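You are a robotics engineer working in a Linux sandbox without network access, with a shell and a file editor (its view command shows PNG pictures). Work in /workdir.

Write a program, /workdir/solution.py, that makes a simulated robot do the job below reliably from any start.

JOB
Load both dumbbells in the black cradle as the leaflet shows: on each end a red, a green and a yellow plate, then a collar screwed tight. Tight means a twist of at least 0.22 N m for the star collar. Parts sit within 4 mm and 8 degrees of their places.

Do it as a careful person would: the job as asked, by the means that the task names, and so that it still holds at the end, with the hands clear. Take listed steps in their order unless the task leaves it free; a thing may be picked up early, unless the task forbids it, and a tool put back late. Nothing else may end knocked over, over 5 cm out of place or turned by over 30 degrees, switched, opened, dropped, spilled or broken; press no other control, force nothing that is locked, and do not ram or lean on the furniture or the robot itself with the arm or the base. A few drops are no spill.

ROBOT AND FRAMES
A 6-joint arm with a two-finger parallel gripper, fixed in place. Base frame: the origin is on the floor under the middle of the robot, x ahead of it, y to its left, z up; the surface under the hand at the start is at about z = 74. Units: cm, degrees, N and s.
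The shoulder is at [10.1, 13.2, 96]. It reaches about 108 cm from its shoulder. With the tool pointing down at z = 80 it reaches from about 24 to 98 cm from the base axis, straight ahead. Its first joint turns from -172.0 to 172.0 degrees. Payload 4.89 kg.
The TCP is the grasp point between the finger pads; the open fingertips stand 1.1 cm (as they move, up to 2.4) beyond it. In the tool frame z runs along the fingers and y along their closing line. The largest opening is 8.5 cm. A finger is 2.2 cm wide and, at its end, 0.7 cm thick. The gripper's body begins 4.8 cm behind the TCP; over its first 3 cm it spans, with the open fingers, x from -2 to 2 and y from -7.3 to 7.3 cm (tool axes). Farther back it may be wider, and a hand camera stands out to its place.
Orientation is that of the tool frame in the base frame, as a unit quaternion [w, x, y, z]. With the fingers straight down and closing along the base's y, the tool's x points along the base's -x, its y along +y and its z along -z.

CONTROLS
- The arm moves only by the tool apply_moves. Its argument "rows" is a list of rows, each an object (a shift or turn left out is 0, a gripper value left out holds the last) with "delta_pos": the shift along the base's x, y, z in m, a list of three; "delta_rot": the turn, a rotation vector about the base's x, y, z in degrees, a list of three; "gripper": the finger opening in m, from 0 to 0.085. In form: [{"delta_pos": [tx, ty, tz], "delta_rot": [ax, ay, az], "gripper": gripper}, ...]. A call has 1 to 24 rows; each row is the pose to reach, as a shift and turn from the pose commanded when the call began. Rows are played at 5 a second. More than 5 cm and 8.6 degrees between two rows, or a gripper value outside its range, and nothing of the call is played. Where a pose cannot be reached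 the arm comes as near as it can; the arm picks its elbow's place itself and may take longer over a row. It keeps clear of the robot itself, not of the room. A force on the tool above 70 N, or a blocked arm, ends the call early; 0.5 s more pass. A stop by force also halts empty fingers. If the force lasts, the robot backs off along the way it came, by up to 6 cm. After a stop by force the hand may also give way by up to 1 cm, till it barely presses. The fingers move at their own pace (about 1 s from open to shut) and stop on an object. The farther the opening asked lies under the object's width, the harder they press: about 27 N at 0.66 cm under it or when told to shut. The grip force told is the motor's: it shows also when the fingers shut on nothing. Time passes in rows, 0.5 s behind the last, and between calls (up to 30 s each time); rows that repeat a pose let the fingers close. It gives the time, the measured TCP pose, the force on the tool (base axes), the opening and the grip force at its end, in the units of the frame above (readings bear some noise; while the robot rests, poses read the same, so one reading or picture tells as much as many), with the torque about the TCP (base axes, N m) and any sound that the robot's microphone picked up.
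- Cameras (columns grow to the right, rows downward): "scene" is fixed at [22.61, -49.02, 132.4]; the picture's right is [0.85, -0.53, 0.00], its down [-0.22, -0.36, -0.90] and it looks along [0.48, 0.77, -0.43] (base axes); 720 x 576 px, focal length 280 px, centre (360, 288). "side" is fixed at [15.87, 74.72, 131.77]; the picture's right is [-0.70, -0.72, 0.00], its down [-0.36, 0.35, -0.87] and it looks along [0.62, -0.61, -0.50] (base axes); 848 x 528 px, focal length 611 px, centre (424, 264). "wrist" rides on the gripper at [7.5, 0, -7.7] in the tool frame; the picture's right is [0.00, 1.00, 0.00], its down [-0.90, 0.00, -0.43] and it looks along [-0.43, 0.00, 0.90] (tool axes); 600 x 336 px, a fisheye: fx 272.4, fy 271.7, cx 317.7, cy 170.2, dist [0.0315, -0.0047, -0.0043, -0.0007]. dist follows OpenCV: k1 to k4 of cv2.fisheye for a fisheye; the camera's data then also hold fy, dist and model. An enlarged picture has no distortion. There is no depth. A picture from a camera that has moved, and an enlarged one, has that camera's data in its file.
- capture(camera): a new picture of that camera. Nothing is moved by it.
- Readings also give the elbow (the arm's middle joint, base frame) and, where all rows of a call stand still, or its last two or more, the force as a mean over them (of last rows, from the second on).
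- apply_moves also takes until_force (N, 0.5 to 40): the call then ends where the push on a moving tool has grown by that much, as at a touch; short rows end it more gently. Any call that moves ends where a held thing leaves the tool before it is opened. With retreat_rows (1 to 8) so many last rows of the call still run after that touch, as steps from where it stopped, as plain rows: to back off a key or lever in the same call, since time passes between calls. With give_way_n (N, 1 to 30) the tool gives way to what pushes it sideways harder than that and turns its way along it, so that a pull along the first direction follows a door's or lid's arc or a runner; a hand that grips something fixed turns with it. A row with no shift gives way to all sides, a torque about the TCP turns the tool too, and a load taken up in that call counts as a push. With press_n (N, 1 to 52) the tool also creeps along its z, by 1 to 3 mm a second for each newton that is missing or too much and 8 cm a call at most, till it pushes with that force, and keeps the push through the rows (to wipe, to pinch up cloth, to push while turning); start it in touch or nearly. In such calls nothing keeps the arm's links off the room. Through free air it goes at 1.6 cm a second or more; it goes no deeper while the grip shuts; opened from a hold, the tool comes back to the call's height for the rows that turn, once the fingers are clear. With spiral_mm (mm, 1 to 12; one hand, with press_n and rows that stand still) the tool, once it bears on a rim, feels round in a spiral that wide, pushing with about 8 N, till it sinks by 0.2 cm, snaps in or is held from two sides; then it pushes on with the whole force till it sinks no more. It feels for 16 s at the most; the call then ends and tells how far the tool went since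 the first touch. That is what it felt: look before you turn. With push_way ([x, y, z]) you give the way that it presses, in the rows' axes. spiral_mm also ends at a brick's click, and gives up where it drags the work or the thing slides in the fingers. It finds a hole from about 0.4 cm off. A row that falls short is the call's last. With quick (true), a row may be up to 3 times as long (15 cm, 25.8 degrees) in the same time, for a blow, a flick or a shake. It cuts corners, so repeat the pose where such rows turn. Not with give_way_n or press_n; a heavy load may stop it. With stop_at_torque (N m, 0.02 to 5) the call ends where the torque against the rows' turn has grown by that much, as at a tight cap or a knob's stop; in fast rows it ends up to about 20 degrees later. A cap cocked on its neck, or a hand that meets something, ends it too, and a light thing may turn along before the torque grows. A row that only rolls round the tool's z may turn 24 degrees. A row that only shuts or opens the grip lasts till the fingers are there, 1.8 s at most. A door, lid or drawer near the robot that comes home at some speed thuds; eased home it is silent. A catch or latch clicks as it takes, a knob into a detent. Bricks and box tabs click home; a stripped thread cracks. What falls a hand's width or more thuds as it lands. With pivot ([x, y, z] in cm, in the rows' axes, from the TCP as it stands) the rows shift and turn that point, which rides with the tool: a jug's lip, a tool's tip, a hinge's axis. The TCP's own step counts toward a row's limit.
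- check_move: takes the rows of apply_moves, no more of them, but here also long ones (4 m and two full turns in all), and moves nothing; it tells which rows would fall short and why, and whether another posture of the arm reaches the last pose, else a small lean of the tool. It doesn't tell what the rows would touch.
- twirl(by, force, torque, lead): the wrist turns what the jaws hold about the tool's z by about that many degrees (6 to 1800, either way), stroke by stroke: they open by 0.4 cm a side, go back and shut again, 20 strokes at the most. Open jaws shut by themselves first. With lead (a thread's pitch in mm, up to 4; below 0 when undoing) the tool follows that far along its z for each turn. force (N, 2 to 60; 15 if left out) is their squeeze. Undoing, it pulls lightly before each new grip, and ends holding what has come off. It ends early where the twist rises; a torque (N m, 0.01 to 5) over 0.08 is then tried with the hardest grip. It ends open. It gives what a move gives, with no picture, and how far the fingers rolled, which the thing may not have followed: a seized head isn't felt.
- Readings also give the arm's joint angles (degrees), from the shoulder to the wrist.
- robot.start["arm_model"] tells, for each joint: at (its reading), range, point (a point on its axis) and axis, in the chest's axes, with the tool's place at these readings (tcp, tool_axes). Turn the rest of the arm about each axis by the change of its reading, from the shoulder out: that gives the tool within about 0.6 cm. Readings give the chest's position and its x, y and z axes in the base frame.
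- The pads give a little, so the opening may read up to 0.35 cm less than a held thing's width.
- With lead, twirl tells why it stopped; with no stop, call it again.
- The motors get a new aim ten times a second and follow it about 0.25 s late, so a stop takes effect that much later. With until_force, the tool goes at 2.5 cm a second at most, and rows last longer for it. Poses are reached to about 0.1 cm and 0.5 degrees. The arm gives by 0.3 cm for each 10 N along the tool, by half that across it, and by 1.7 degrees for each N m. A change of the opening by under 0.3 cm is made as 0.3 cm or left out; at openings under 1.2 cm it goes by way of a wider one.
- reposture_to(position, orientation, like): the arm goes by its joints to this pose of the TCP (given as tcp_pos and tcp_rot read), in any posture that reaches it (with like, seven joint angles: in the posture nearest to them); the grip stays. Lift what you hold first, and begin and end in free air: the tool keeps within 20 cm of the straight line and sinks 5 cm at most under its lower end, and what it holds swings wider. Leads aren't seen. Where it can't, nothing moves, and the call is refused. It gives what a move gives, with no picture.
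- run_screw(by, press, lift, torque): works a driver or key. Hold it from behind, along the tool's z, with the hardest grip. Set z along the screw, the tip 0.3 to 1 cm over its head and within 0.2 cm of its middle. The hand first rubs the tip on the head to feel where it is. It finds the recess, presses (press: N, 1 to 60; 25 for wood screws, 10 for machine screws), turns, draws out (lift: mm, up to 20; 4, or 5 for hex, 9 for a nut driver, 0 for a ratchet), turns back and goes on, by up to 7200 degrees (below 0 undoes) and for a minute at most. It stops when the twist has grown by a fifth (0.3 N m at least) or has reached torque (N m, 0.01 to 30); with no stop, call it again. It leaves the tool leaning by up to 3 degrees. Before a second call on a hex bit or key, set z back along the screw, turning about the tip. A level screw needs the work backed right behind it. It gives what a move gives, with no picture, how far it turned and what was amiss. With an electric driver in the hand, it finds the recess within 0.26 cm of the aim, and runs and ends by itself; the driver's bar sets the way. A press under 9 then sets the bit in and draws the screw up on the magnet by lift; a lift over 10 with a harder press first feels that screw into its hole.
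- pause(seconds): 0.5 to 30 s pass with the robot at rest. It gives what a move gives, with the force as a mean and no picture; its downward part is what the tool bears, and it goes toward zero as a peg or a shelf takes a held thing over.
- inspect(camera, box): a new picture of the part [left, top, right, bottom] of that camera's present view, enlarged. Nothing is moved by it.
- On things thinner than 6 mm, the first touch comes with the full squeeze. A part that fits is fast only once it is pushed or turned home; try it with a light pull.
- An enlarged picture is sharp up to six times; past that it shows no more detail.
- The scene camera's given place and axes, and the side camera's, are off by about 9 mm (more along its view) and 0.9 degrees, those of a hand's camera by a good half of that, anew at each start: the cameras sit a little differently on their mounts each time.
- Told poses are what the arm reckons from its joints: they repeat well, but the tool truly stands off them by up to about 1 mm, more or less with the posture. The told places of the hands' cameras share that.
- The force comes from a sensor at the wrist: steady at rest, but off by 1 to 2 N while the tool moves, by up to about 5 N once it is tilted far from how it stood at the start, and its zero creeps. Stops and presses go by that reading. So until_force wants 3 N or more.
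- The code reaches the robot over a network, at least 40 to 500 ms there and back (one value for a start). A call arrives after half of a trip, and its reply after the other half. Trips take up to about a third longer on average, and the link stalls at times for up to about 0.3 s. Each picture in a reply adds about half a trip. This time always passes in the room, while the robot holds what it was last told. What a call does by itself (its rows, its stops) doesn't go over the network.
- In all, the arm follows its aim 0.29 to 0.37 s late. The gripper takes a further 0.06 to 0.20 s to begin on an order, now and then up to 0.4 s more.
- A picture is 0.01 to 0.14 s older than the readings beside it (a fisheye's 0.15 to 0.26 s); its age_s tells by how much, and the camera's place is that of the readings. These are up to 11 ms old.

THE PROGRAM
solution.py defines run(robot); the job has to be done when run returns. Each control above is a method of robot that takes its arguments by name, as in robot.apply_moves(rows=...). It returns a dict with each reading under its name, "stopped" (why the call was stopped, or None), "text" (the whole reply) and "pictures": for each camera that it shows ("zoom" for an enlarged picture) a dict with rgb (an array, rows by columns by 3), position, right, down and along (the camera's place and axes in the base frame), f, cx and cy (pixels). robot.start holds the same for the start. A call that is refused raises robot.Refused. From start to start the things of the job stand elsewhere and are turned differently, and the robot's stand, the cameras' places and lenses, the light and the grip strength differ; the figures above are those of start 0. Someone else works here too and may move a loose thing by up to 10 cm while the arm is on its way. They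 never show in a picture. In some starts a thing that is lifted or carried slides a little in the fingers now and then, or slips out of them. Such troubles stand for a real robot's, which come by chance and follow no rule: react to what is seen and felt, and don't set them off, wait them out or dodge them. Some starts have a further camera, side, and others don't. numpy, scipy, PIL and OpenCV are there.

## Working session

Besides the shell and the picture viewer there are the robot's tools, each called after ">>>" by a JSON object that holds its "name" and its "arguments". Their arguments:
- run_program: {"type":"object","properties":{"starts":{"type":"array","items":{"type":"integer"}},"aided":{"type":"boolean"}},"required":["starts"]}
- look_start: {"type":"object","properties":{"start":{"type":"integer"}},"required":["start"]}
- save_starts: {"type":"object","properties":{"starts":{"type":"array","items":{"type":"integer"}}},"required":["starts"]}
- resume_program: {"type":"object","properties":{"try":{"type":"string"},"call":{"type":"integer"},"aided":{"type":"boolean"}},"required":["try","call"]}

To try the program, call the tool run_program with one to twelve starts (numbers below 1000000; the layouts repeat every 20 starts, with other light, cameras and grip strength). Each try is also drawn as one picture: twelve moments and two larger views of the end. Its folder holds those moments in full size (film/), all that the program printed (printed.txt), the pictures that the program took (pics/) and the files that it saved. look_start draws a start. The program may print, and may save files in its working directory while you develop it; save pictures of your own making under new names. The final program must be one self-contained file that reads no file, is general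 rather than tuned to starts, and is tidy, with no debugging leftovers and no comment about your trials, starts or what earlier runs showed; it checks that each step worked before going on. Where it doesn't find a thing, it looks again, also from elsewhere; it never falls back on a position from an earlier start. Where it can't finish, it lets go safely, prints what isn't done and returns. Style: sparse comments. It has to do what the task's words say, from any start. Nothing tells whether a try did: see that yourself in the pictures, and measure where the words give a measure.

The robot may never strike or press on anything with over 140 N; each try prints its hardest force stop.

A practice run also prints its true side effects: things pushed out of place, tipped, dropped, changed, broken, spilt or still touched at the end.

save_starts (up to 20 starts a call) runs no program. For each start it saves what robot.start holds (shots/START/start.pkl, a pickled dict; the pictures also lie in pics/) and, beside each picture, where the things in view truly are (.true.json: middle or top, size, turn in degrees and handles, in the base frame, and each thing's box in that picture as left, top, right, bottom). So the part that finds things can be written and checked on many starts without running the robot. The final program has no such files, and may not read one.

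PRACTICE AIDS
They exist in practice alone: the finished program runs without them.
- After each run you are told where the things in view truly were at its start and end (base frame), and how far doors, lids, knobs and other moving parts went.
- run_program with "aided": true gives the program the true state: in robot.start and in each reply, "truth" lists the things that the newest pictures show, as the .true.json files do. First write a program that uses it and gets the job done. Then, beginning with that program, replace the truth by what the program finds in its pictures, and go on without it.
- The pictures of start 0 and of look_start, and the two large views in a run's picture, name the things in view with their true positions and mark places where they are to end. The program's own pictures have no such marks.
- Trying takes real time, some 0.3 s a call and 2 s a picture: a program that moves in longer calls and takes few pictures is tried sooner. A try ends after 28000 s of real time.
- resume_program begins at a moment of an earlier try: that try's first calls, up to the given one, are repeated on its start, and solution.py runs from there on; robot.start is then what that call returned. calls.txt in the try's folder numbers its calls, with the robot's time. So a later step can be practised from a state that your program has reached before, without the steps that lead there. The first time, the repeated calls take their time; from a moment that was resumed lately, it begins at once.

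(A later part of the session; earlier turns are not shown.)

>>> {"name": "run_program", "arguments": {"starts": [21,22,23,24,26,28,30,31,32,34,35,37], "aided": true}}

```text
start 21: the program ran to its end; ended at 2994 s after 1421 calls; force stops 0; side effects: none; picture: runs/025_start21/film.png
truly, at the start (base frame, cm): dumbbell bar middle [57.3, 17.6, 76.1], turned -177.0 degrees; large red plate middle [81.5, 29.1, 80.3], turned 0.0 degrees; medium green plate middle [81.5, 33.5, 79.6], turned 0.0 degrees; small yellow plate middle [81.5, 24.7, 78.6], turned 0.0 degrees; large red plate middle [81.5, 11.5, 80.3], turned 0.0 degrees; medium green plate middle [81.5, 20.3, 79.6], turned 0.0 degrees; small yellow plate middle [81.5, 15.9, 78.6], turned 0.0 degrees; dumbbell bar middle [68.3, -31.6, 76.1], turned 100.0 degrees; large red plate middle [81.5, -36.3, 80.3], turned 0.0 degrees; medium green plate middle [81.5, -31.9, 79.6], turned 0.0 degrees; small yellow plate middle [81.5, -27.5, 78.6], turned 0.0 degrees; large red plate middle [81.5, -40.7, 80.3], turned 0.0 degrees; medium green plate middle [81.5, -45.1, 79.6], turned 0.0 degrees; small yellow plate middle [81.5, -49.5, 78.6], turned 0.0 degrees; star collar middle [56.3, -7.7, 74.9], turned 145.0 degrees; star collar middle [76.9, 5.0, 74.9], turned -80.0 degrees
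truly, at the end (base frame, cm): dumbbell bar middle [81.0, -8.2, 84.5], turned 180.0 degrees; large red plate middle [67.0, -0.7, 84.4], turned 0.0 degrees; medium green plate middle [67.0, 0.7, 84.4], turned 0.0 degrees; small yellow plate middle [66.9, -18.2, 84.5], turned 0.0 degrees; large red plate middle [81.0, -0.7, 84.4], turned 180.0 degrees; medium green plate middle [81.0, 0.6, 84.4], turned 180.0 degrees; small yellow plate middle [81.0, 1.8, 84.4], turned 180.0 degrees; dumbbell bar middle [67.0, -8.2, 84.5], turned 0.0 degrees; large red plate middle [81.0, -15.7, 84.4], turned 180.0 degrees; medium green plate middle [81.0, -17.1, 84.4], turned 180.0 degrees; small yellow plate middle [67.0, 1.9, 84.4], turned 0.0 degrees; large red plate middle [66.9, -15.7, 84.4], turned 0.0 degrees; medium green plate middle [66.9, -17.0, 84.4], turned 0.0 degrees; small yellow plate middle [81.0, -18.3, 84.4], turned 180.0 degrees; star collar middle [67.0, 3.3, 84.5], turned 180.0 degrees; star collar middle [67.0, -19.7, 84.5], turned 0.0 degrees
Both dumbbells are loaded and their collars are tight.

start 22: the program ran to its end; ended at 2252 s after 1137 calls; force stops 0; side effects: none; picture: runs/025_start22/film.png
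truly, at the start (base frame, cm): dumbbell bar middle [51.6, 11.1, 76.1], turned 170.0 degrees; large red plate middle [76.5, 29.1, 80.3], turned 0.0 degrees; medium green plate middle [76.5, 33.5, 79.6], turned 0.0 degrees; small yellow plate middle [76.5, 24.7, 78.6], turned 0.0 degrees; large red plate middle [76.5, 11.5, 80.3], turned 0.0 degrees; medium green plate middle [76.5, 20.3, 79.6], turned 0.0 degrees; small yellow plate middle [76.5, 15.9, 78.6], turned 0.0 degrees; dumbbell bar middle [54.5, -40.5, 76.1], turned 98.0 degrees; large red plate middle [76.5, -36.3, 80.3], turned 0.0 degrees; medium green plate middle [76.5, -31.9, 79.6], turned 0.0 degrees; small yellow plate middle [76.5, -27.5, 78.6], turned 0.0 degrees; large red plate middle [76.5, -40.7, 80.3], turned 0.0 degrees; medium green plate middle [76.5, -45.1, 79.6], turned 0.0 degrees; small yellow plate middle [76.5, -49.5, 78.6], turned 0.0 degrees; star collar middle [80.8, -18.8, 74.9], turned 83.0 degrees; star collar middle [66.1, 5.9, 74.9], turned 104.0 degrees
truly, at the end (base frame, cm): dumbbell bar middle [76.0, -8.2, 84.5], turned 0.0 degrees; large red plate middle [62.0, -0.8, 84.4], turned 0.0 degrees; medium green plate middle [62.0, 0.6, 84.4], turned 0.0 degrees; small yellow plate middle [62.0, 1.8, 84.4], turned 0.0 degrees; large red plate middle [76.0, -0.7, 84.4], turned 0.0 degrees; medium green plate middle [76.0, 0.6, 84.4], turned 0.0 degrees; small yellow plate middle [76.0, 1.8, 84.5], turned 0.0 degrees; dumbbell bar middle [62.0, -8.3, 84.5], turned 0.0 degrees; large red plate middle [76.0, -15.7, 84.4], turned 0.0 degrees; medium green plate middle [75.9, -17.1, 84.4], turned 0.0 degrees; small yellow plate middle [75.9, -18.3, 84.4], turned 0.0 degrees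; large red plate middle [62.0, -15.8, 84.4], turned 0.0 degrees; medium green plate middle [62.0, -17.1, 84.4], turned 0.0 degrees; small yellow plate middle [61.9, -18.3, 84.5], turned 0.0 degrees; star collar middle [76.0, 3.3, 84.5], turned 0.0 degrees; star collar middle [62.0, 3.2, 84.5], turned -180.0 degrees
Both dumbbells are loaded and their collars are tight.

start 23: the program ran to its end; ended at 2249 s after 960 calls; force stops 0; side effects: none; picture: runs/025_start23/film.png
truly, at the start (base frame, cm): dumbbell bar middle [57.7, 27.5, 76.1], turned -177.0 degrees; large red plate middle [76.5, 34.1, 80.3], turned 0.0 degrees; medium green plate middle [76.5, 38.5, 79.6], turned 0.0 degrees; small yellow plate middle [76.5, 29.7, 78.6], turned 0.0 degrees; large red plate middle [76.5, 16.5, 80.3], turned 0.0 degrees; medium green plate middle [76.5, 25.3, 79.6], turned 0.0 degrees; small yellow plate middle [76.5, 20.9, 78.6], turned 0.0 degrees; dumbbell bar middle [55.4, -34.8, 76.1], turned 113.0 degrees; large red plate middle [76.5, -31.3, 80.3], turned 0.0 degrees; medium green plate middle [76.5, -26.9, 79.6], turned 0.0 degrees; small yellow plate middle [76.5, -22.5, 78.6], turned 0.0 degrees; large red plate middle [76.5, -35.7, 80.3], turned 0.0 degrees; medium green plate middle [76.5, -40.1, 79.6], turned 0.0 degrees; small yellow plate middle [76.5, -44.5, 78.6], turned 0.0 degrees; star collar middle [76.0, -14.8, 74.9], turned -154.0 degrees; star collar middle [65.7, 31.3, 74.9], turned 15.0 degrees
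truly, at the end (base frame, cm): dumbbell bar middle [76.0, -3.1, 84.5], turned -180.0 degrees; large red plate middle [61.9, 4.4, 84.5], turned 180.0 degrees; medium green plate middle [61.9, 5.8, 84.5], turned 180.0 degrees; small yellow plate middle [61.9, 7.0, 84.5], turned 180.0 degrees; large red plate middle [76.0, 4.4, 84.5], turned 180.0 degrees; medium green plate middle [75.9, 5.7, 84.5], turned 180.0 degrees; small yellow plate middle [75.9, 6.9, 84.5], turned 180.0 degrees; dumbbell bar middle [62.0, -3.1, 84.5], turned 180.0 degrees; large red plate middle [76.0, -10.6, 84.5], turned -180.0 degrees; medium green plate middle [76.0, -12.0, 84.5], turned -180.0 degrees; small yellow plate middle [75.9, -13.2, 84.5], turned -180.0 degrees; large red plate middle [62.0, -10.6, 84.5], turned 180.0 degrees; medium green plate middle [62.0, -11.9, 84.5], turned 180.0 degrees; small yellow plate middle [61.9, -13.1, 84.5], turned 180.0 degrees; star collar middle [76.0, -14.6, 84.5], turned 180.0 degrees; star collar middle [76.0, 8.4, 84.5], turned 180.0 degrees
Both dumbbells are loaded and their collars are tight.

start 24: the program ran to its end; ended at 2087 s after 941 calls; force stops 0; side effects: none; picture: runs/025_start24/film.png
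truly, at the start (base frame, cm): dumbbell bar middle [63.3, 30.7, 76.1], turned 173.0 degrees; large red plate middle [86.5, 44.1, 80.3], turned 0.0 degrees; medium green plate middle [86.5, 48.5, 79.6], turned 0.0 degrees; small yellow plate middle [86.5, 39.7, 78.6], turned 0.0 degrees; large red plate middle [86.5, 26.5, 80.3], turned 0.0 degrees; medium green plate middle [86.5, 35.3, 79.6], turned 0.0 degrees; small yellow plate middle [86.5, 30.9, 78.6], turned 0.0 degrees; dumbbell bar middle [64.7, -20.4, 76.1], turned 87.0 degrees; large red plate middle [86.5, -21.3, 80.3], turned 0.0 degrees; medium green plate middle [86.5, -16.9, 79.6], turned 0.0 degrees; small yellow plate middle [86.5, -12.5, 78.6], turned 0.0 degrees; large red plate middle [86.5, -25.7, 80.3], turned 0.0 degrees; medium green plate middle [86.5, -30.1, 79.6], turned 0.0 degrees; small yellow plate middle [86.5, -34.5, 78.6], turned 0.0 degrees; star collar middle [62.1, 1.2, 74.9], turned 178.0 degrees; star collar middle [74.4, 24.9, 74.9], turned 175.0 degrees
truly, at the end (base frame, cm): dumbbell bar middle [72.0, 6.7, 84.5], turned 0.0 degrees; large red plate middle [72.0, 14.2, 84.4], turned 0.0 degrees; medium green plate middle [72.0, 15.6, 84.5], turned 0.0 degrees; small yellow plate middle [72.0, 16.8, 84.5], turned 0.0 degrees; large red plate middle [86.0, 14.2, 84.5], turned 180.0 degrees; medium green plate middle [86.0, 15.6, 84.5], turned 180.0 degrees; small yellow plate middle [86.0, 16.8, 84.5], turned 180.0 degrees; dumbbell bar middle [86.0, 6.7, 84.5], turned -180.0 degrees; large red plate middle [85.9, -0.8, 84.4], turned -180.0 degrees; medium green plate middle [86.0, -2.1, 84.4], turned -180.0 degrees; small yellow plate middle [86.0, -3.3, 84.4],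 turned 0.0 degrees; large red plate middle [71.9, -0.8, 84.4], turned 0.0 degrees; medium green plate middle [71.9, -2.1, 84.4], turned 0.0 degrees; small yellow plate middle [72.0, -3.3, 84.4], turned 0.0 degrees; star collar middle [86.0, -4.8, 84.5], turned 0.0 degrees; star collar middle [72.0, 18.2, 84.5], turned -180.0 degrees
Both dumbbells are loaded and their collars are tight.

start 26: the program ran to its end; ended at 2211 s after 1090 calls; force stops 0; side effects: none; picture: runs/025_start26/film.png
truly, at the start (base frame, cm): dumbbell bar middle [70.0, 31.8, 76.1], turned 176.0 degrees; large red plate middle [91.5, 39.1, 80.3], turned 0.0 degrees; medium green plate middle [91.5, 43.5, 79.6], turned 0.0 degrees; small yellow plate middle [91.5, 34.7, 78.6], turned 0.0 degrees; large red plate middle [91.5, 21.5, 80.3], turned 0.0 degrees; medium green plate middle [91.5, 30.3, 79.6], turned 0.0 degrees; small yellow plate middle [91.5, 25.9, 78.6], turned 0.0 degrees; dumbbell bar middle [70.4, -23.9, 76.1], turned 92.0 degrees; large red plate middle [91.5, -26.3, 80.3], turned 0.0 degrees; medium green plate middle [91.5, -21.9, 79.6], turned 0.0 degrees; small yellow plate middle [91.5, -17.5, 78.6], turned 0.0 degrees; large red plate middle [91.5, -30.7, 80.3], turned 0.0 degrees; medium green plate middle [91.5, -35.1, 79.6], turned 0.0 degrees; small yellow plate middle [91.5, -39.5, 78.6], turned 0.0 degrees; star collar middle [97.4, -9.9, 74.9], turned 130.0 degrees; star collar middle [95.7, 13.4, 74.9], turned 56.0 degrees
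truly, at the end (base frame, cm): dumbbell bar middle [77.0, 1.9, 84.5], turned -180.0 degrees; large red plate middle [77.0, 9.4, 84.6], turned 180.0 degrees; medium green plate middle [76.9, 10.8, 84.5], turned 180.0 degrees; small yellow plate middle [76.9, 12.0, 84.5], turned 180.0 degrees; large red plate middle [90.9, 9.4, 84.5], turned -180.0 degrees; medium green plate middle [90.9, 10.7, 84.5], turned -180.0 degrees; small yellow plate middle [90.9, 11.9, 84.5], turned -180.0 degrees; dumbbell bar middle [91.0, 1.9, 84.5], turned 180.0 degrees; large red plate middle [90.9, -5.6, 84.5], turned -180.0 degrees; medium green plate middle [90.9, -7.0, 84.5], turned -180.0 degrees; small yellow plate middle [90.9, -8.2, 84.5], turned -180.0 degrees; large red plate middle [77.0, -5.6, 84.6], turned -180.0 degrees; medium green plate middle [76.9, -6.9, 84.5], turned -180.0 degrees; small yellow plate middle [76.9, -8.1, 84.5], turned -180.0 degrees; star collar middle [91.0, -9.6, 84.5], turned 0.0 degrees; star collar middle [77.0, -9.6, 84.5], turned 180.0 degrees
Both dumbbells are loaded and their collars are tight.

start 28: the program ran to its end; ended at 885 s after 524 calls; force stops 0; side effects: none; picture: runs/025_start28/film.png
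truly, at the start (base frame, cm): dumbbell bar middle [71.5, 22.5, 76.1], turned -165.0 degrees; large red plate middle [86.5, 29.1, 80.3], turned 0.0 degrees; medium green plate middle [86.5, 33.5, 79.6], turned 0.0 degrees; small yellow plate middle [86.5, 24.7, 78.6], turned 0.0 degrees; large red plate middle [86.5, 11.5, 80.3], turned 0.0 degrees; medium green plate middle [86.5, 20.3, 79.6], turned 0.0 degrees; small yellow plate middle [86.5, 15.9, 78.6], turned 0.0 degrees; dumbbell bar middle [63.6, -30.7, 76.1], turned 101.0 degrees; large red plate middle [86.5, -36.3, 80.3], turned 0.0 degrees; medium green plate middle [86.5, -31.9, 79.6], turned 0.0 degrees; small yellow plate middle [86.5, -27.5, 78.6], turned 0.0 degrees; large red plate middle [86.5, -40.7, 80.3], turned 0.0 degrees; medium green plate middle [86.5, -45.1, 79.6], turned 0.0 degrees; small yellow plate middle [86.5, -49.5, 78.6], turned 0.0 degrees; star collar middle [74.5, -21.0, 74.9], turned 33.0 degrees; star collar middle [57.8, -0.3, 74.9], turned -39.0 degrees
truly, at the end (base frame, cm): dumbbell bar middle [86.0, -8.2, 84.5], turned 0.0 degrees; large red plate middle [72.0, -0.5, 84.4], turned -180.0 degrees; medium green plate middle [72.0, 0.8, 84.4], turned -180.0 degrees; small yellow plate middle [86.5, 24.7, 78.6], turned 0.0 degrees; large red plate middle [86.0, -0.7, 84.4], turned -180.0 degrees; medium green plate middle [86.0, 0.7, 84.4], turned 0.0 degrees; small yellow plate middle [86.5, 15.9, 78.6], turned 0.0 degrees; dumbbell bar middle [72.0, -8.0, 84.5], turned 0.0 degrees; large red plate middle [86.0, -15.7, 84.4], turned 180.0 degrees; medium green plate middle [86.0, -19.0, 84.4], turned 0.0 degrees; small yellow plate middle [86.5, -27.5, 78.6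], turned 0.0 degrees; large red plate middle [72.0, -15.6, 84.4], turned -1.0 degrees; medium green plate middle [73.1, -23.2, 79.0], turned -114.0 degrees; small yellow plate middle [86.5, -49.5, 78.6], turned 0.0 degrees; star collar middle [62.0, 27.1, 74.9], turned 22.0 degrees; star collar middle [57.8, -0.3, 74.9], turned -39.0 degrees
Not done: 0 bar(s) to lay in, 5 plate(s) to load, 4 collar(s) to tighten; a green plate was not found.

start 30: the program ran to its end; ended at 2401 s after 1141 calls; force stops 0; side effects: none; picture: runs/025_start30/film.png
truly, at the start (base frame, cm): dumbbell bar middle [63.7, -29.7, 76.1], turned 131.0 degrees; large red plate middle [81.8, -33.5, 80.3], turned 0.0 degrees; medium green plate middle [84.9, -30.4, 79.6], turned 0.0 degrees; small yellow plate middle [78.6, -36.6, 78.6], turned 0.0 degrees; large red plate middle [69.3, -45.9, 80.3], turned 0.0 degrees; medium green plate middle [75.5, -39.7, 79.6], turned 0.0 degrees; small yellow plate middle [72.4, -42.8, 78.6], turned 0.0 degrees; dumbbell bar middle [24.4, -69.7, 76.1], turned 65.0 degrees; large red plate middle [35.5, -79.7, 80.3], turned 0.0 degrees; medium green plate middle [38.6, -76.6, 79.6], turned 0.0 degrees; small yellow plate middle [41.7, -73.5, 78.6], turned 0.0 degrees; large red plate middle [32.4, -82.9, 80.3], turned 0.0 degrees; medium green plate middle [29.3, -86.0, 79.6], turned 0.0 degrees; small yellow plate middle [26.2, -89.1, 78.6], turned 0.0 degrees; star collar middle [34.5, -52.9, 74.9], turned -91.0 degrees; star collar middle [69.7, -58.4, 74.9], turned -107.0 degrees
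truly, at the end (base frame, cm): dumbbell bar middle [45.3, -49.5, 84.5], turned -45.0 degrees; large red plate middle [50.6, -44.2, 84.4], turned -45.0 degrees; medium green plate middle [51.5, -43.2, 84.4], turned -45.0 degrees; small yellow plate middle [38.2, -56.5, 84.4], turned -45.0 degrees; large red plate middle [60.3, -54.2, 84.4], turned -45.0 degrees; medium green plate middle [61.2, -53.2, 84.4], turned -45.0 degrees; small yellow plate middle [47.9, -66.6, 84.5], turned 135.0 degrees; dumbbell bar middle [55.0, -59.5, 84.5], turned 135.0 degrees; large red plate middle [49.7, -64.8, 84.5], turned 135.0 degrees; medium green plate middle [48.7, -65.7, 84.5], turned 135.0 degrees; small yellow plate middle [62.1, -52.4, 84.4], turned -45.0 degrees; large red plate middle [40.0, -54.7, 84.4], turned -45.0 degrees; medium green plate middle [39.0, -55.7, 84.4], turned -45.0 degrees; small yellow plate middle [52.4, -42.4, 84.4], turned -45.0 degrees; star collar middle [37.2, -57.6, 84.5], turned 135.0 degrees; star collar middle [53.4, -41.3, 84.5], turned 135.0 degrees
Both dumbbells are loaded and their collars are tight.

start 31: the program ran to its end; ended at 2179 s after 934 calls; force stops 0; side effects: none; picture: runs/025_start31/film.png
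truly, at the start (base frame, cm): dumbbell bar middle [62.2, 21.3, 76.1], turned -178.0 degrees; large red plate middle [86.5, 34.1, 80.3], turned 0.0 degrees; medium green plate middle [86.5, 38.5, 79.6], turned 0.0 degrees; small yellow plate middle [86.5, 29.7, 78.6], turned 0.0 degrees; large red plate middle [86.5, 16.5, 80.3], turned 0.0 degrees; medium green plate middle [86.5, 25.3, 79.6], turned 0.0 degrees; small yellow plate middle [86.5, 20.9, 78.6], turned 0.0 degrees; dumbbell bar middle [67.3, -31.6, 76.1], turned 83.0 degrees; large red plate middle [86.5, -31.3, 80.3], turned 0.0 degrees; medium green plate middle [86.5, -26.9, 79.6], turned 0.0 degrees; small yellow plate middle [86.5, -22.5, 78.6], turned 0.0 degrees; large red plate middle [86.5, -35.7, 80.3], turned 0.0 degrees; medium green plate middle [86.5, -40.1, 79.6], turned 0.0 degrees; small yellow plate middle [86.5, -44.5, 78.6], turned 0.0 degrees; star collar middle [94.2, -14.1, 74.9], turned -61.0 degrees; star collar middle [71.7, 17.7, 74.9], turned 31.0 degrees
truly, at the end (base frame, cm): dumbbell bar middle [72.0, -3.3, 84.5], turned 0.0 degrees; large red plate middle [72.0, 4.2, 84.4], turned 180.0 degrees; medium green plate middle [72.0, 5.6, 84.4], turned 0.0 degrees; small yellow plate middle [72.0, 6.8, 84.4], turned 180.0 degrees; large red plate middle [86.0, 4.3, 84.4], turned 0.0 degrees; medium green plate middle [86.0, 5.6, 84.4], turned 0.0 degrees; small yellow plate middle [86.0, 6.8, 84.4], turned 0.0 degrees; dumbbell bar middle [86.0, -3.2, 84.5], turned 0.0 degrees; large red plate middle [86.0, -10.7, 84.4], turned 0.0 degrees; medium green plate middle [85.9, -12.1, 84.4], turned 0.0 degrees; small yellow plate middle [86.0, -13.3, 84.4], turned 0.0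 degrees; large red plate middle [72.0, -10.8, 84.4], turned -180.0 degrees; medium green plate middle [71.9, -12.1, 84.4], turned 0.0 degrees; small yellow plate middle [72.0, -13.3, 84.4], turned -180.0 degrees; star collar middle [72.0, -14.8, 84.5], turned -180.0 degrees; star collar middle [72.0, 8.2, 84.5], turned 180.0 degrees
Both dumbbells are loaded and their collars are tight.

start 32: the program ran to its end; ended at 1993 s after 953 calls; force stops 0; side effects: none; picture: runs/025_start32/film.png
truly, at the start (base frame, cm): dumbbell bar middle [66.8, 34.0, 76.1], turned -163.0 degrees; large red plate middle [81.5, 44.1, 80.3], turned 0.0 degrees; medium green plate middle [81.5, 48.5, 79.6], turned 0.0 degrees; small yellow plate middle [81.5, 39.7, 78.6], turned 0.0 degrees; large red plate middle [81.5, 26.5, 80.3], turned 0.0 degrees; medium green plate middle [81.5, 35.3, 79.6], turned 0.0 degrees; small yellow plate middle [81.5, 30.9, 78.6], turned 0.0 degrees; dumbbell bar middle [70.6, -15.8, 76.1], turned 95.0 degrees; large red plate middle [81.5, -21.3, 80.3], turned 0.0 degrees; medium green plate middle [81.5, -16.9, 79.6], turned 0.0 degrees; small yellow plate middle [81.5, -12.5, 78.6], turned 0.0 degrees; large red plate middle [81.5, -25.7, 80.3], turned 0.0 degrees; medium green plate middle [81.5, -30.1, 79.6], turned 0.0 degrees; small yellow plate middle [81.5, -34.5, 78.6], turned 0.0 degrees; star collar middle [58.6, -15.4, 74.9], turned -147.0 degrees; star collar middle [55.6, 34.5, 74.9], turned -7.0 degrees
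truly, at the end (base frame, cm): dumbbell bar middle [81.0, 6.8, 84.5], turned 0.0 degrees; large red plate middle [66.9, 14.4, 84.5], turned 180.0 degrees; medium green plate middle [66.9, 15.8, 84.5], turned 180.0 degrees; small yellow plate middle [66.9, 17.0, 84.5], turned 180.0 degrees; large red plate middle [81.0, 14.3, 84.5], turned 0.0 degrees; medium green plate middle [81.0, 15.7, 84.5], turned 0.0 degrees; small yellow plate middle [81.0, 16.9, 84.5], turned 0.0 degrees; dumbbell bar middle [67.0, 6.9, 84.5], turned 180.0 degrees; large red plate middle [80.9, -0.7, 84.5], turned 0.0 degrees; medium green plate middle [80.9, -2.0, 84.5], turned 0.0 degrees; small yellow plate middle [80.9, -3.2, 84.5], turned 0.0 degrees; large red plate middle [67.0, -0.6, 84.5], turned -180.0 degrees; medium green plate middle [67.0, -1.9, 84.5], turned -180.0 degrees; small yellow plate middle [67.0, -3.1, 84.5], turned -180.0 degrees; star collar middle [81.0, -4.7, 84.5], turned 180.0 degrees; star collar middle [81.0, 18.3, 84.5], turned 180.0 degrees
Both dumbbells are loaded and their collars are tight.

start 34: the program ran to its end; ended at 2373 s after 1012 calls; force stops 0; side effects: none; picture: runs/025_start34/film.png
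truly, at the start (base frame, cm): dumbbell bar middle [58.8, 21.9, 76.1], turned 160.0 degrees; large red plate middle [76.5, 34.1, 80.3], turned 0.0 degrees; medium green plate middle [76.5, 38.5, 79.6], turned 0.0 degrees; small yellow plate middle [76.5, 29.7, 78.6], turned 0.0 degrees; large red plate middle [76.5, 16.5, 80.3], turned 0.0 degrees; medium green plate middle [76.5, 25.3, 79.6], turned 0.0 degrees; small yellow plate middle [76.5, 20.9, 78.6], turned 0.0 degrees; dumbbell bar middle [52.6, -34.2, 76.1], turned 107.0 degrees; large red plate middle [76.5, -31.3, 80.3], turned 0.0 degrees; medium green plate middle [76.5, -26.9, 79.6], turned 0.0 degrees; small yellow plate middle [76.5, -22.5, 78.6], turned 0.0 degrees; large red plate middle [76.5, -35.7, 80.3], turned 0.0 degrees; medium green plate middle [76.5, -40.1, 79.6], turned 0.0 degrees; small yellow plate middle [76.5, -44.5, 78.6], turned 0.0 degrees; star collar middle [63.9, -29.9, 74.9], turned -49.0 degrees; star collar middle [88.5, -2.2, 74.9], turned -169.0 degrees
truly, at the end (base frame, cm): dumbbell bar middle [62.0, -3.3, 84.5], turned 0.0 degrees; large red plate middle [62.0, 4.2, 84.4], turned 0.0 degrees; medium green plate middle [62.0, 5.6, 84.4], turned 0.0 degrees; small yellow plate middle [62.0, 6.8, 84.4], turned 180.0 degrees; large red plate middle [75.9, 4.3, 84.4], turned 180.0 degrees; medium green plate middle [75.9, 5.7, 84.5], turned 180.0 degrees; small yellow plate middle [75.9, 6.9, 84.4], turned 180.0 degrees; dumbbell bar middle [76.0, -3.2, 84.5], turned 180.0 degrees; large red plate middle [75.9, -10.7, 84.5], turned 180.0 degrees; medium green plate middle [75.9, -12.0, 84.5], turned 180.0 degrees; small yellow plate middle [75.9, -13.2, 84.5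], turned 180.0 degrees; large red plate middle [62.0, -10.8, 84.4], turned 0.0 degrees; medium green plate middle [62.0, -12.1, 84.4], turned -180.0 degrees; small yellow plate middle [62.0, -13.3, 84.4], turned -180.0 degrees; star collar middle [76.0, -14.7, 84.5], turned -180.0 degrees; star collar middle [62.0, -14.8, 84.5], turned 0.0 degrees
Both dumbbells are loaded and their collars are tight.

start 35: the program ran to its end; ended at 2090 s after 952 calls; force stops 0; side effects: none; picture: runs/025_start35/film.png
truly, at the start (base frame, cm): dumbbell bar middle [62.7, 31.5, 76.1], turned 178.0 degrees; large red plate middle [86.5, 39.1, 80.3], turned 0.0 degrees; medium green plate middle [86.5, 43.5, 79.6], turned 0.0 degrees; small yellow plate middle [86.5, 34.7, 78.6], turned 0.0 degrees; large red plate middle [86.5, 21.5, 80.3], turned 0.0 degrees; medium green plate middle [86.5, 30.3, 79.6], turned 0.0 degrees; small yellow plate middle [86.5, 25.9, 78.6], turned 0.0 degrees; dumbbell bar middle [71.1, -28.9, 76.1], turned 79.0 degrees; large red plate middle [86.5, -26.3, 80.3], turned 0.0 degrees; medium green plate middle [86.5, -21.9, 79.6], turned 0.0 degrees; small yellow plate middle [86.5, -17.5, 78.6], turned 0.0 degrees; large red plate middle [86.5, -30.7, 80.3], turned 0.0 degrees; medium green plate middle [86.5, -35.1, 79.6], turned 0.0 degrees; small yellow plate middle [86.5, -39.5, 78.6], turned 0.0 degrees; star collar middle [75.4, -10.2, 74.9], turned -175.0 degrees; star collar middle [73.8, 17.8, 74.9], turned 6.0 degrees
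truly, at the end (base frame, cm): dumbbell bar middle [72.0, 1.8, 84.5], turned 0.0 degrees; large red plate middle [72.0, 9.3, 84.5], turned 0.0 degrees; medium green plate middle [72.0, 10.6, 84.5], turned 0.0 degrees; small yellow plate middle [72.0, 11.8, 84.5], turned 0.0 degrees; large red plate middle [85.9, 9.3, 84.4], turned 180.0 degrees; medium green plate middle [85.9, 10.6, 84.4], turned 180.0 degrees; small yellow plate middle [86.0, 11.8, 84.4], turned 180.0 degrees; dumbbell bar middle [86.0, 1.8, 84.5], turned 180.0 degrees; large red plate middle [85.9, -5.7, 84.5], turned 180.0 degrees; medium green plate middle [85.9, -7.1, 84.5], turned 180.0 degrees; small yellow plate middle [85.9, -8.3, 84.5], turned 180.0 degrees; large red plate middle [71.9, -5.7, 84.5], turned 0.0 degrees; medium green plate middle [71.9, -7.1, 84.5], turned 0.0 degrees; small yellow plate middle [71.9, -8.3, 84.5], turned 0.0 degrees; star collar middle [72.0, -9.7, 84.5], turned -180.0 degrees; star collar middle [72.0, 13.3, 84.5], turned 0.0 degrees
Both dumbbells are loaded and their collars are tight.

start 37: the program ran to its end; ended at 1938 s after 982 calls; force stops 0; side effects: none; picture: runs/025_start37/film.png
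truly, at the start (base frame, cm): dumbbell bar middle [55.6, 27.3, 76.1], turned 173.0 degrees; large red plate middle [76.5, 39.1, 80.3], turned 0.0 degrees; medium green plate middle [76.5, 43.5, 79.6], turned 0.0 degrees; small yellow plate middle [76.5, 34.7, 78.6], turned 0.0 degrees; large red plate middle [76.5, 21.5, 80.3], turned 0.0 degrees; medium green plate middle [76.5, 30.3, 79.6], turned 0.0 degrees; small yellow plate middle [76.5, 25.9, 78.6], turned 0.0 degrees; dumbbell bar middle [50.1, -18.5, 76.1], turned 90.0 degrees; large red plate middle [76.5, -26.3, 80.3], turned 0.0 degrees; medium green plate middle [76.5, -21.9, 79.6], turned 0.0 degrees; small yellow plate middle [76.5, -17.5, 78.6], turned 0.0 degrees; large red plate middle [76.5, -30.7, 80.3], turned 0.0 degrees; medium green plate middle [76.5, -35.1, 79.6], turned 0.0 degrees; small yellow plate middle [76.5, -39.5, 78.6], turned 0.0 degrees; star collar middle [77.1, -11.1, 74.9], turned -12.0 degrees; star collar middle [51.6, 5.3, 74.9], turned 23.0 degrees
truly, at the end (base frame, cm): dumbbell bar middle [62.0, 1.9, 84.5], turned 180.0 degrees; large red plate middle [61.9, 9.4, 84.5], turned -180.0 degrees; medium green plate middle [61.9, 10.7, 84.5], turned 180.0 degrees; small yellow plate middle [61.9, 11.9, 84.5], turned 180.0 degrees; large red plate middle [76.0, 9.2, 84.4], turned 180.0 degrees; medium green plate middle [76.0, 10.6, 84.4], turned 180.0 degrees; small yellow plate middle [76.0, 11.8, 84.4], turned 180.0 degrees; dumbbell bar middle [76.0, 1.7, 84.5], turned 180.0 degrees; large red plate middle [76.0, -5.8, 84.4], turned -180.0 degrees; medium green plate middle [76.0, -7.1, 84.4], turned -180.0 degrees; small yellow plate middle [76.0, -8.3,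 84.4], turned -180.0 degrees; large red plate middle [61.9, -5.6, 84.5], turned 180.0 degrees; medium green plate middle [61.9, -7.0, 84.5], turned 180.0 degrees; small yellow plate middle [61.9, -8.2, 84.5], turned 180.0 degrees; star collar middle [76.0, -9.8, 84.5], turned 0.0 degrees; star collar middle [62.0, 13.4, 84.5], turned 180.0 degrees
Both dumbbells are loaded and their collars are tight.
```

```bash
cd /workdir; for d in runs/025_*; do echo "== $d"; grep "TROUBLE\|!!\|examined\|drag\|wall " $d/log.txt | cut -c1-130 | head -24; done
```

```text
== runs/025_start21
 335  538.6    !! stopped in row 4: the held thing left the tool; the commanded pose is now the measured one | sound: None
 335  538.6 TROUBLE stopped in row 4: the held thing left the tool; the commanded pose is now the measured one
 355  577.6 examined green [7.52 30.50 7.08] [-0.10 0.81 -0.58] 0.70
 361  591.8 examined yellow [7.32 33.31 5.49] [-0.11 0.24 0.96] 0.10
 387  638.4 TROUBLE something is in the way of the fingers
 408  680.0 examined green [7.48 30.65 7.00] [0.02 -0.82 0.57] 0.66
 414  694.3 examined yellow [7.72 32.86 4.20] [-0.04 0.99 0.10] 0.35
 422  711.8 examined yellow [7.67 33.02 4.24] [-0.05 0.99 0.14] 0.31
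 445  753.0 TROUBLE something is in the way of the fingers
 466  794.5 examined green [7.37 30.70 6.99] [-0.01 0.83 -0.56] 0.66
 472  808.8 examined yellow [7.16 33.33 5.58] [-0.32 -0.29 0.90] 0.19
 500  857.8 TROUBLE something is in the way of the fingers
 521  899.6 examined green [7.24 30.15 7.56] [0.03 -0.74 0.68] 0.40
 527  913.9 examined yellow [8.03 31.45 4.11] [-0.27 -0.35 0.90] 0.25
 545  949.9 TROUBLE a green plate has been moved
 566  992.1 examined green [7.45 30.62 7.07] [-0.02 0.84 -0.54] 0.65
 572 1006.3 examined yellow [7.67 32.83 4.26] [-0.06 0.99 0.11] 0.29
 597 1060.2 TROUBLE the part is not in the fingers
 618 1101.2 examined green [7.52 30.48 7.17] [0.01 -0.80 0.60] 0.63
 624 1115.4 examined yellow [7.66 32.82 4.27] [-0.03 0.99 0.12] 0.34
 632 1132.8 examined yellow [7.61 33.00 4.44] [-0.05 0.99 0.10] 0.32
 659 1179.1 TROUBLE something is in the way of the fingers
 680 1221.7 examined green [7.42 30.65 7.01] [-0.00 0.83 -0.56] 0.65
 686 1235.9 examined yellow [7.73 32.82 4.24] [-0.02 0.99 0.11] 0.33
== runs/025_start22
 370  536.6    !! stopped in row 5: the held thing left the tool; the commanded pose is now the measured one | sound: None
 370  536.6 TROUBLE stopped in row 5: the held thing left the tool; the commanded pose is now the measured one
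 392  573.9    !! stopped in row 7: the held thing left the tool; the commanded pose is now the measured one | sound: None
 392  573.9 TROUBLE stopped in row 7: the held thing left the tool; the commanded pose is now the measured one
 415  612.6 TROUBLE the part is not in the fingers
 436  650.6 examined green [6.75 27.50 6.92] [-0.00 0.98 0.19] 0.74
 712 1178.0 TROUBLE the collar is not on the bar
== runs/025_start23
  55   76.9 TROUBLE a collar has been moved
 261  459.3    !! stopped in row 6: the held thing left the tool; the commanded pose is now the measured one | sound: None
 261  459.3 TROUBLE stopped in row 6: the held thing left the tool; the commanded pose is now the measured one
 287  511.3    !! stopped in row 5: the held thing left the tool; the commanded pose is now the measured one | sound: None
 287  511.3 TROUBLE stopped in row 5: the held thing left the tool; the commanded pose is now the measured one
 308  552.3 examined green [6.88 15.24 5.21] [0.03 1.00 0.00] 0.75
 638 1329.4    !! stopped in row 7: the held thing left the tool; the commanded pose is now the measured one | sound: None
 638 1329.4 TROUBLE stopped in row 7: the held thing left the tool; the commanded pose is now the measured one
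== runs/025_start24
== runs/025_start26
 866 1620.7    !! stopped in row 5: the held thing left the tool; the commanded pose is now the measured one | sound: None
 866 1620.7 TROUBLE stopped in row 5: the held thing left the tool; the commanded pose is now the measured one
== runs/025_start28
 238  344.9    !! stopped in row 6: the held thing left the tool; the commanded pose is now the measured one | sound: None
 238  344.9 TROUBLE stopped in row 6: the held thing left the tool; the commanded pose is now the measured one
 338  542.8    !! stopped in row 5: the held thing left the tool; the commanded pose is now the measured one | sound: None
 338  542.8 TROUBLE stopped in row 5: the held thing left the tool; the commanded pose is now the measured one
 413  694.1    !! stopped in row 5: the held thing left the tool; the commanded pose is now the measured one | sound: None
 413  694.1 TROUBLE stopped in row 5: the held thing left the tool; the commanded pose is now the measured one
 434  733.9 examined green [-6.98 -15.20 5.13] [-0.00 1.00 0.00] 0.72
 465  786.7    !! stopped in row 2: the held thing left the tool; the commanded pose is now the measured one | sound: None
 465  786.7 TROUBLE stopped in row 2: the held thing left the tool; the commanded pose is now the measured one
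 486  826.3 examined green [-6.23 -14.27 5.16] [0.00 -1.00 0.00] 0.69
 500  850.5 TROUBLE the arm fell short
 504  856.8 TROUBLE a green plate was not found
 507  860.8 TROUBLE a green plate was not found
 510  865.1 TROUBLE a green plate was not found
 513  869.3 TROUBLE a green plate was not found
 516  873.5 TROUBLE a green plate was not found
 519  877.7 TROUBLE a green plate was not found
== runs/025_start30
  32   65.5 examined yellow [7.46 -41.47 4.71] [0.01 1.00 -0.03] 0.64
  93  146.3 TROUBLE a collar has been moved
 114  194.5 examined yellow [7.45 -19.44 4.73] [-0.02 1.00 0.04] 0.71
 120  207.1 examined yellow [7.46 -41.47 4.71] [-0.01 -1.00 0.03] 0.64
 349  517.6    !! stopped in row 6: the held thing left the tool; the commanded pose is now the measured one | sound: None
 349  517.6 TROUBLE stopped in row 6: the held thing left the tool; the commanded pose is now the measured one
 369  557.0 examined yellow [7.48 -41.51 4.63] [-0.00 1.00 -0.02] 0.61
 458  745.0    !! stopped in row 6: the held thing left the tool; the commanded pose is now the measured one | sound: None
 458  745.0 TROUBLE stopped in row 6: the held thing left the tool; the commanded pose is now the measured one
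 478  783.0 examined green [6.88 15.90 5.14] [0.02 1.00 -0.00] 0.77
 484  797.1 examined yellow [7.45 -19.43 4.71] [-0.01 1.00 0.04] 0.65
 490  809.5 examined yellow [7.45 -41.47 4.75] [0.01 1.00 -0.03] 0.64
== runs/025_start31
 212  298.3 TROUBLE a bar has been moved
== runs/025_start32
 346  547.8    !! stopped in row 5: the held thing left the tool; the commanded pose is now the measured one | sound: None
 346  547.8 TROUBLE stopped in row 5: the held thing left the tool; the commanded pose is now the measured one
== runs/025_start34
 597 1209.1 TROUBLE the collar is not on the bar
== runs/025_start35
 145  230.7    !! stopped in row 6: the held thing left the tool; the commanded pose is now the measured one | sound: None
 145  230.7 TROUBLE stopped in row 6: the held thing left the tool; the commanded pose is now the measured one
 231  394.1    !! stopped in row 6: the held thing left the tool; the commanded pose is now the measured one | sound: None
 231  394.1 TROUBLE stopped in row 6: the held thing left the tool; the commanded pose is now the measured one
 303  534.1    !! stopped in row 6: the held thing left the tool; the commanded pose is now the measured one | sound: None
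 303  534.1 TROUBLE stopped in row 6: the held thing left the tool; the commanded pose is now the measured one
 603 1179.2 TROUBLE a collar has been moved
 631 1231.4    !! stopped in row 6: the held thing left the tool; the commanded pose is now the measured one | sound: None
 631 1231.4 TROUBLE stopped in row 6: the held thing left the tool; the commanded pose is now the measured one
== runs/025_start37
```

```bash
cd /workdir && grep -v "cradled\|racks\| stack" runs/025_start28/log.txt | awk '$1>=215' | cut -c1-200 | head -90
```

```text
 215  297.9 take 1.41 [0.71 -0.28 -0.61]
 219  303.8    shot 27 plate_in_hand/load_plate/attempt
 219  303.8 plate in hand [-0.07 0.09 0.02] 1.00 T bench [6.87 15.20 10.39] tool [1.05 0.03 5.14] yaw -108.0 tilt 90
 224  313.5 feel_in [0.00 0.00 0.00] 1.32 1.45 [2.35 4.56 0.79]
 227  320.8 feel_in [0.09 0.00 0.03] 1.91 1.45 [0.12 0.50 0.46]
 228  326.2 home 6.52 7.12 [1.32 7.22 -7.79] T bench [6.96 7.30 10.49] tool [1.08 0.08 5.13] yaw 70.0 tilt 91
 231  331.4 STEP load_plate (red (-7.00 1))
 231  331.4 plate plan [7.50 37.25 6.35] (0.50 12)
 233  334.8    shot 28 fetch_racked/load_plate/attempt
 233  334.8 racked [7.50 37.25 6.35] [7.53 37.09 6.35] [0.11 -0.00 0.05] 0.62
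 237  343.1 take 1.41 [1.26 0.29 -0.66]
 238  344.9    !! stopped in row 6: the held thing left the tool; the commanded pose is now the measured one | sound: None
 238  344.9 TROUBLE stopped in row 6: the held thing left the tool; the commanded pose is now the measured one
 242  351.2    shot 29 check_stacks/survey
 244  354.1    shot 30 check_stacks/survey
 246  357.1    shot 31 survey/attempt
 248  360.6    shot 32 survey/attempt
 250  363.7    shot 33 survey/attempt
 252  367.2    shot 34 survey/attempt
 252  367.2 stock () ((0.77 [-3.65 -28.53 0.90] -22.34) (0.70 [-16.06 25.92 0.90] 30.10) (0.69 [-21.20 7.64 0.90] 22.84) (0.54 [-16.99 35.05 0.90] 26.10))
 252  367.2 STEP load_plate (red (-7.00 1))
 252  367.2 plate plan [7.50 37.25 6.35] (0.50 12)
 254  373.9    shot 35 fetch_racked/load_plate/attempt
 254  373.9 racked [7.50 37.25 6.35] [7.87 37.14 6.35] [0.16 0.00 -0.36] 0.59
 258  382.1 take 1.41 [0.04 0.03 -1.09]
 262  390.0    shot 36 plate_in_hand/load_plate/attempt
 262  390.0 plate in hand [0.00 0.06 0.16] 1.00 T bench [-7.03 15.21 10.59] tool [0.98 -0.03 5.00] yaw -174.0 tilt 90
 265  397.6 feel_in [0.00 0.00 0.00] 1.86 1.45 [1.80 1.16 -1.49]
 266  403.0 home 4.86 7.08 [1.75 6.44 -8.52] T bench [-7.14 7.11 10.59] tool [1.00 -0.04 5.00] yaw 169.0 tilt 91
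 269  408.1 STEP settle (red 1)
 272  411.3    shot 37 check_stacks/settle
 272  411.3 STEP load_plate (red (7.00 -1))
 272  411.3 plate plan [7.50 -28.25 6.35] (0.50 12)
 274  415.3    shot 38 fetch_racked/load_plate/attempt
 274  415.3 racked [7.50 -28.25 6.35] [7.50 -28.33 6.35] [0.13 0.00 -0.06] 0.94
 278  423.7 take 1.41 [0.95 -0.32 -0.80]
 282  430.5    shot 39 plate_in_hand/load_plate/attempt
 282  430.5 plate in hand [0.00 0.04 0.10] 1.00 T bench [6.94 -15.20 10.49] tool [1.01 -0.02 5.11] yaw -99.0 tilt 90
 285  438.3 feel_in [0.00 0.00 0.00] 1.89 1.45 [-0.04 -0.45 0.11]
 288  446.1 home 8.63 7.63 [1.29 -8.67 -7.68] T bench [6.95 -7.80 10.49] tool [0.94 -0.03 5.12] yaw -85.0 tilt 89
 291  451.2 STEP load_plate (red (-7.00 -1))
 291  451.2 plate plan [7.50 -32.75 6.35] (0.50 12)
 293  454.1    shot 40 fetch_racked/load_plate/attempt
 293  454.1 racked [7.50 -32.75 6.35] [7.50 -32.74 6.35] [0.00 0.00 -0.16] 0.92
 297  462.6 take 1.41 [1.32 0.06 -0.46]
 301  470.1    shot 41 plate_in_hand/load_plate/attempt
 301  470.1 plate in hand [0.08 0.01 0.02] 1.00 T bench [-7.06 -15.19 10.49] tool [0.98 -0.03 5.16] yaw -101.0 tilt 90
 304  477.8 feel_in [0.00 0.00 0.00] 1.89 1.45 [0.44 -0.60 1.15]
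 309  488.6 home 8.62 7.44 [2.02 -9.41 -8.32] T bench [-7.15 -7.69 10.49] tool [1.00 -0.02 5.17] yaw -88.0 tilt 88
 312  494.0 STEP settle (red -1)
 315  497.2    shot 42 check_stacks/settle
 315  497.2 STEP load_plate (green (7.00 1))
 315  497.2 plate plan [7.50 28.25 5.55] (0.50 12)
 317  501.2    shot 43 fetch_racked/load_plate/attempt
 317  501.2 racked [7.50 28.25 5.55] [7.54 28.26 5.55] [0.39 -0.00 0.04] 0.75
 321  509.3 take 1.31 [0.80 -0.28 -0.88]
 325  515.8    shot 44 plate_in_hand/load_plate/attempt
 325  515.8 plate in hand [-0.01 0.04 0.02] 0.90 T bench [6.87 15.20 10.49] tool [0.95 0.03 4.70] yaw -97.0 tilt 90
 328  523.4 feel_in [0.00 0.00 0.00] 1.90 1.45 [0.75 0.31 0.54]
 329  526.2 home 0.38 11.07 [2.51 1.23 -4.33] T bench [6.87 11.10 10.39] tool [0.97 0.02 4.77] yaw -59.0 tilt 90
 331  530.0 STEP load_plate (green (-7.00 1))
 331  530.0 plate plan [7.50 41.75 5.55] (0.50 12)
 333  533.3    shot 45 fetch_racked/load_plate/attempt
 333  533.3 racked [7.50 41.75 5.55] [7.54 41.50 5.55] [0.38 -0.00 0.24] 0.72
 337  541.3 take 1.27 [1.62 -0.55 -0.52]
 338  542.8    !! stopped in row 5: the held thing left the tool; the commanded pose is now the measured one | sound: None
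 338  542.8 TROUBLE stopped in row 5: the held thing left the tool; the commanded pose is now the measured one
 343  550.0    shot 46 check_stacks/survey
 345  553.0    shot 47 check_stacks/survey
 347  555.8    shot 48 survey/attempt
 349  559.2    shot 49 survey/attempt
 351  562.3    shot 50 survey/attempt
 353  565.8    shot 51 survey/attempt
 353  565.8 stock () ((0.78 [-3.66 -28.53 0.90] -22.04) (0.68 [-16.04 25.95 0.90] 30.57) (0.67 [-21.27 7.72 0.90] -37.11) (0.52 [-16.94 35.07 0.90] 17.62))
 353  565.8 STEP load_plate (green (-7.00 1))
 353  565.8 plate plan [7.50 41.50 5.55] (0.50 12)
 355  572.5    shot 52 fetch_racked/load_plate/attempt
 355  572.5 racked [7.50 41.50 5.55] [7.47 41.48 5.55] [0.33 -0.00 0.13] 0.72
 359  580.5 take 1.31 [1.01 0.11 -1.28]
 363  588.5    shot 53 plate_in_hand/load_plate/attempt
 363  588.5 plate in hand [0.08 0.07 0.08] 0.88 T bench [-7.13 15.21 10.49] tool [0.87 -0.05 4.64] yaw -177.0 tilt 90
 366  596.2 feel_in [0.00 0.00 0.00] 1.85 1.45 [0.28 -0.01 -0.29]
 367  599.0 home 0.36 11.00 [1.17 0.79 -5.98] T bench [-7.03 11.01 10.49] tool [0.87 0.03 4.68] yaw -176.0 tilt 90
 369  602.8 STEP settle (green 1)
 372  606.0    shot 54 check_stacks/settle
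 377  619.7 touched (-7.00 1) 8.70 9.36 [1.07 8.31 -1.34]
 384  635.1 touched (7.00 1) 8.70 9.25 [3.88 7.39 -1.68]
 385  637.1 STEP settle (green 1)
 388  643.1    shot 55 check_stacks/settle
 388  643.1 STEP load_plate (green (7.00 -1))
```

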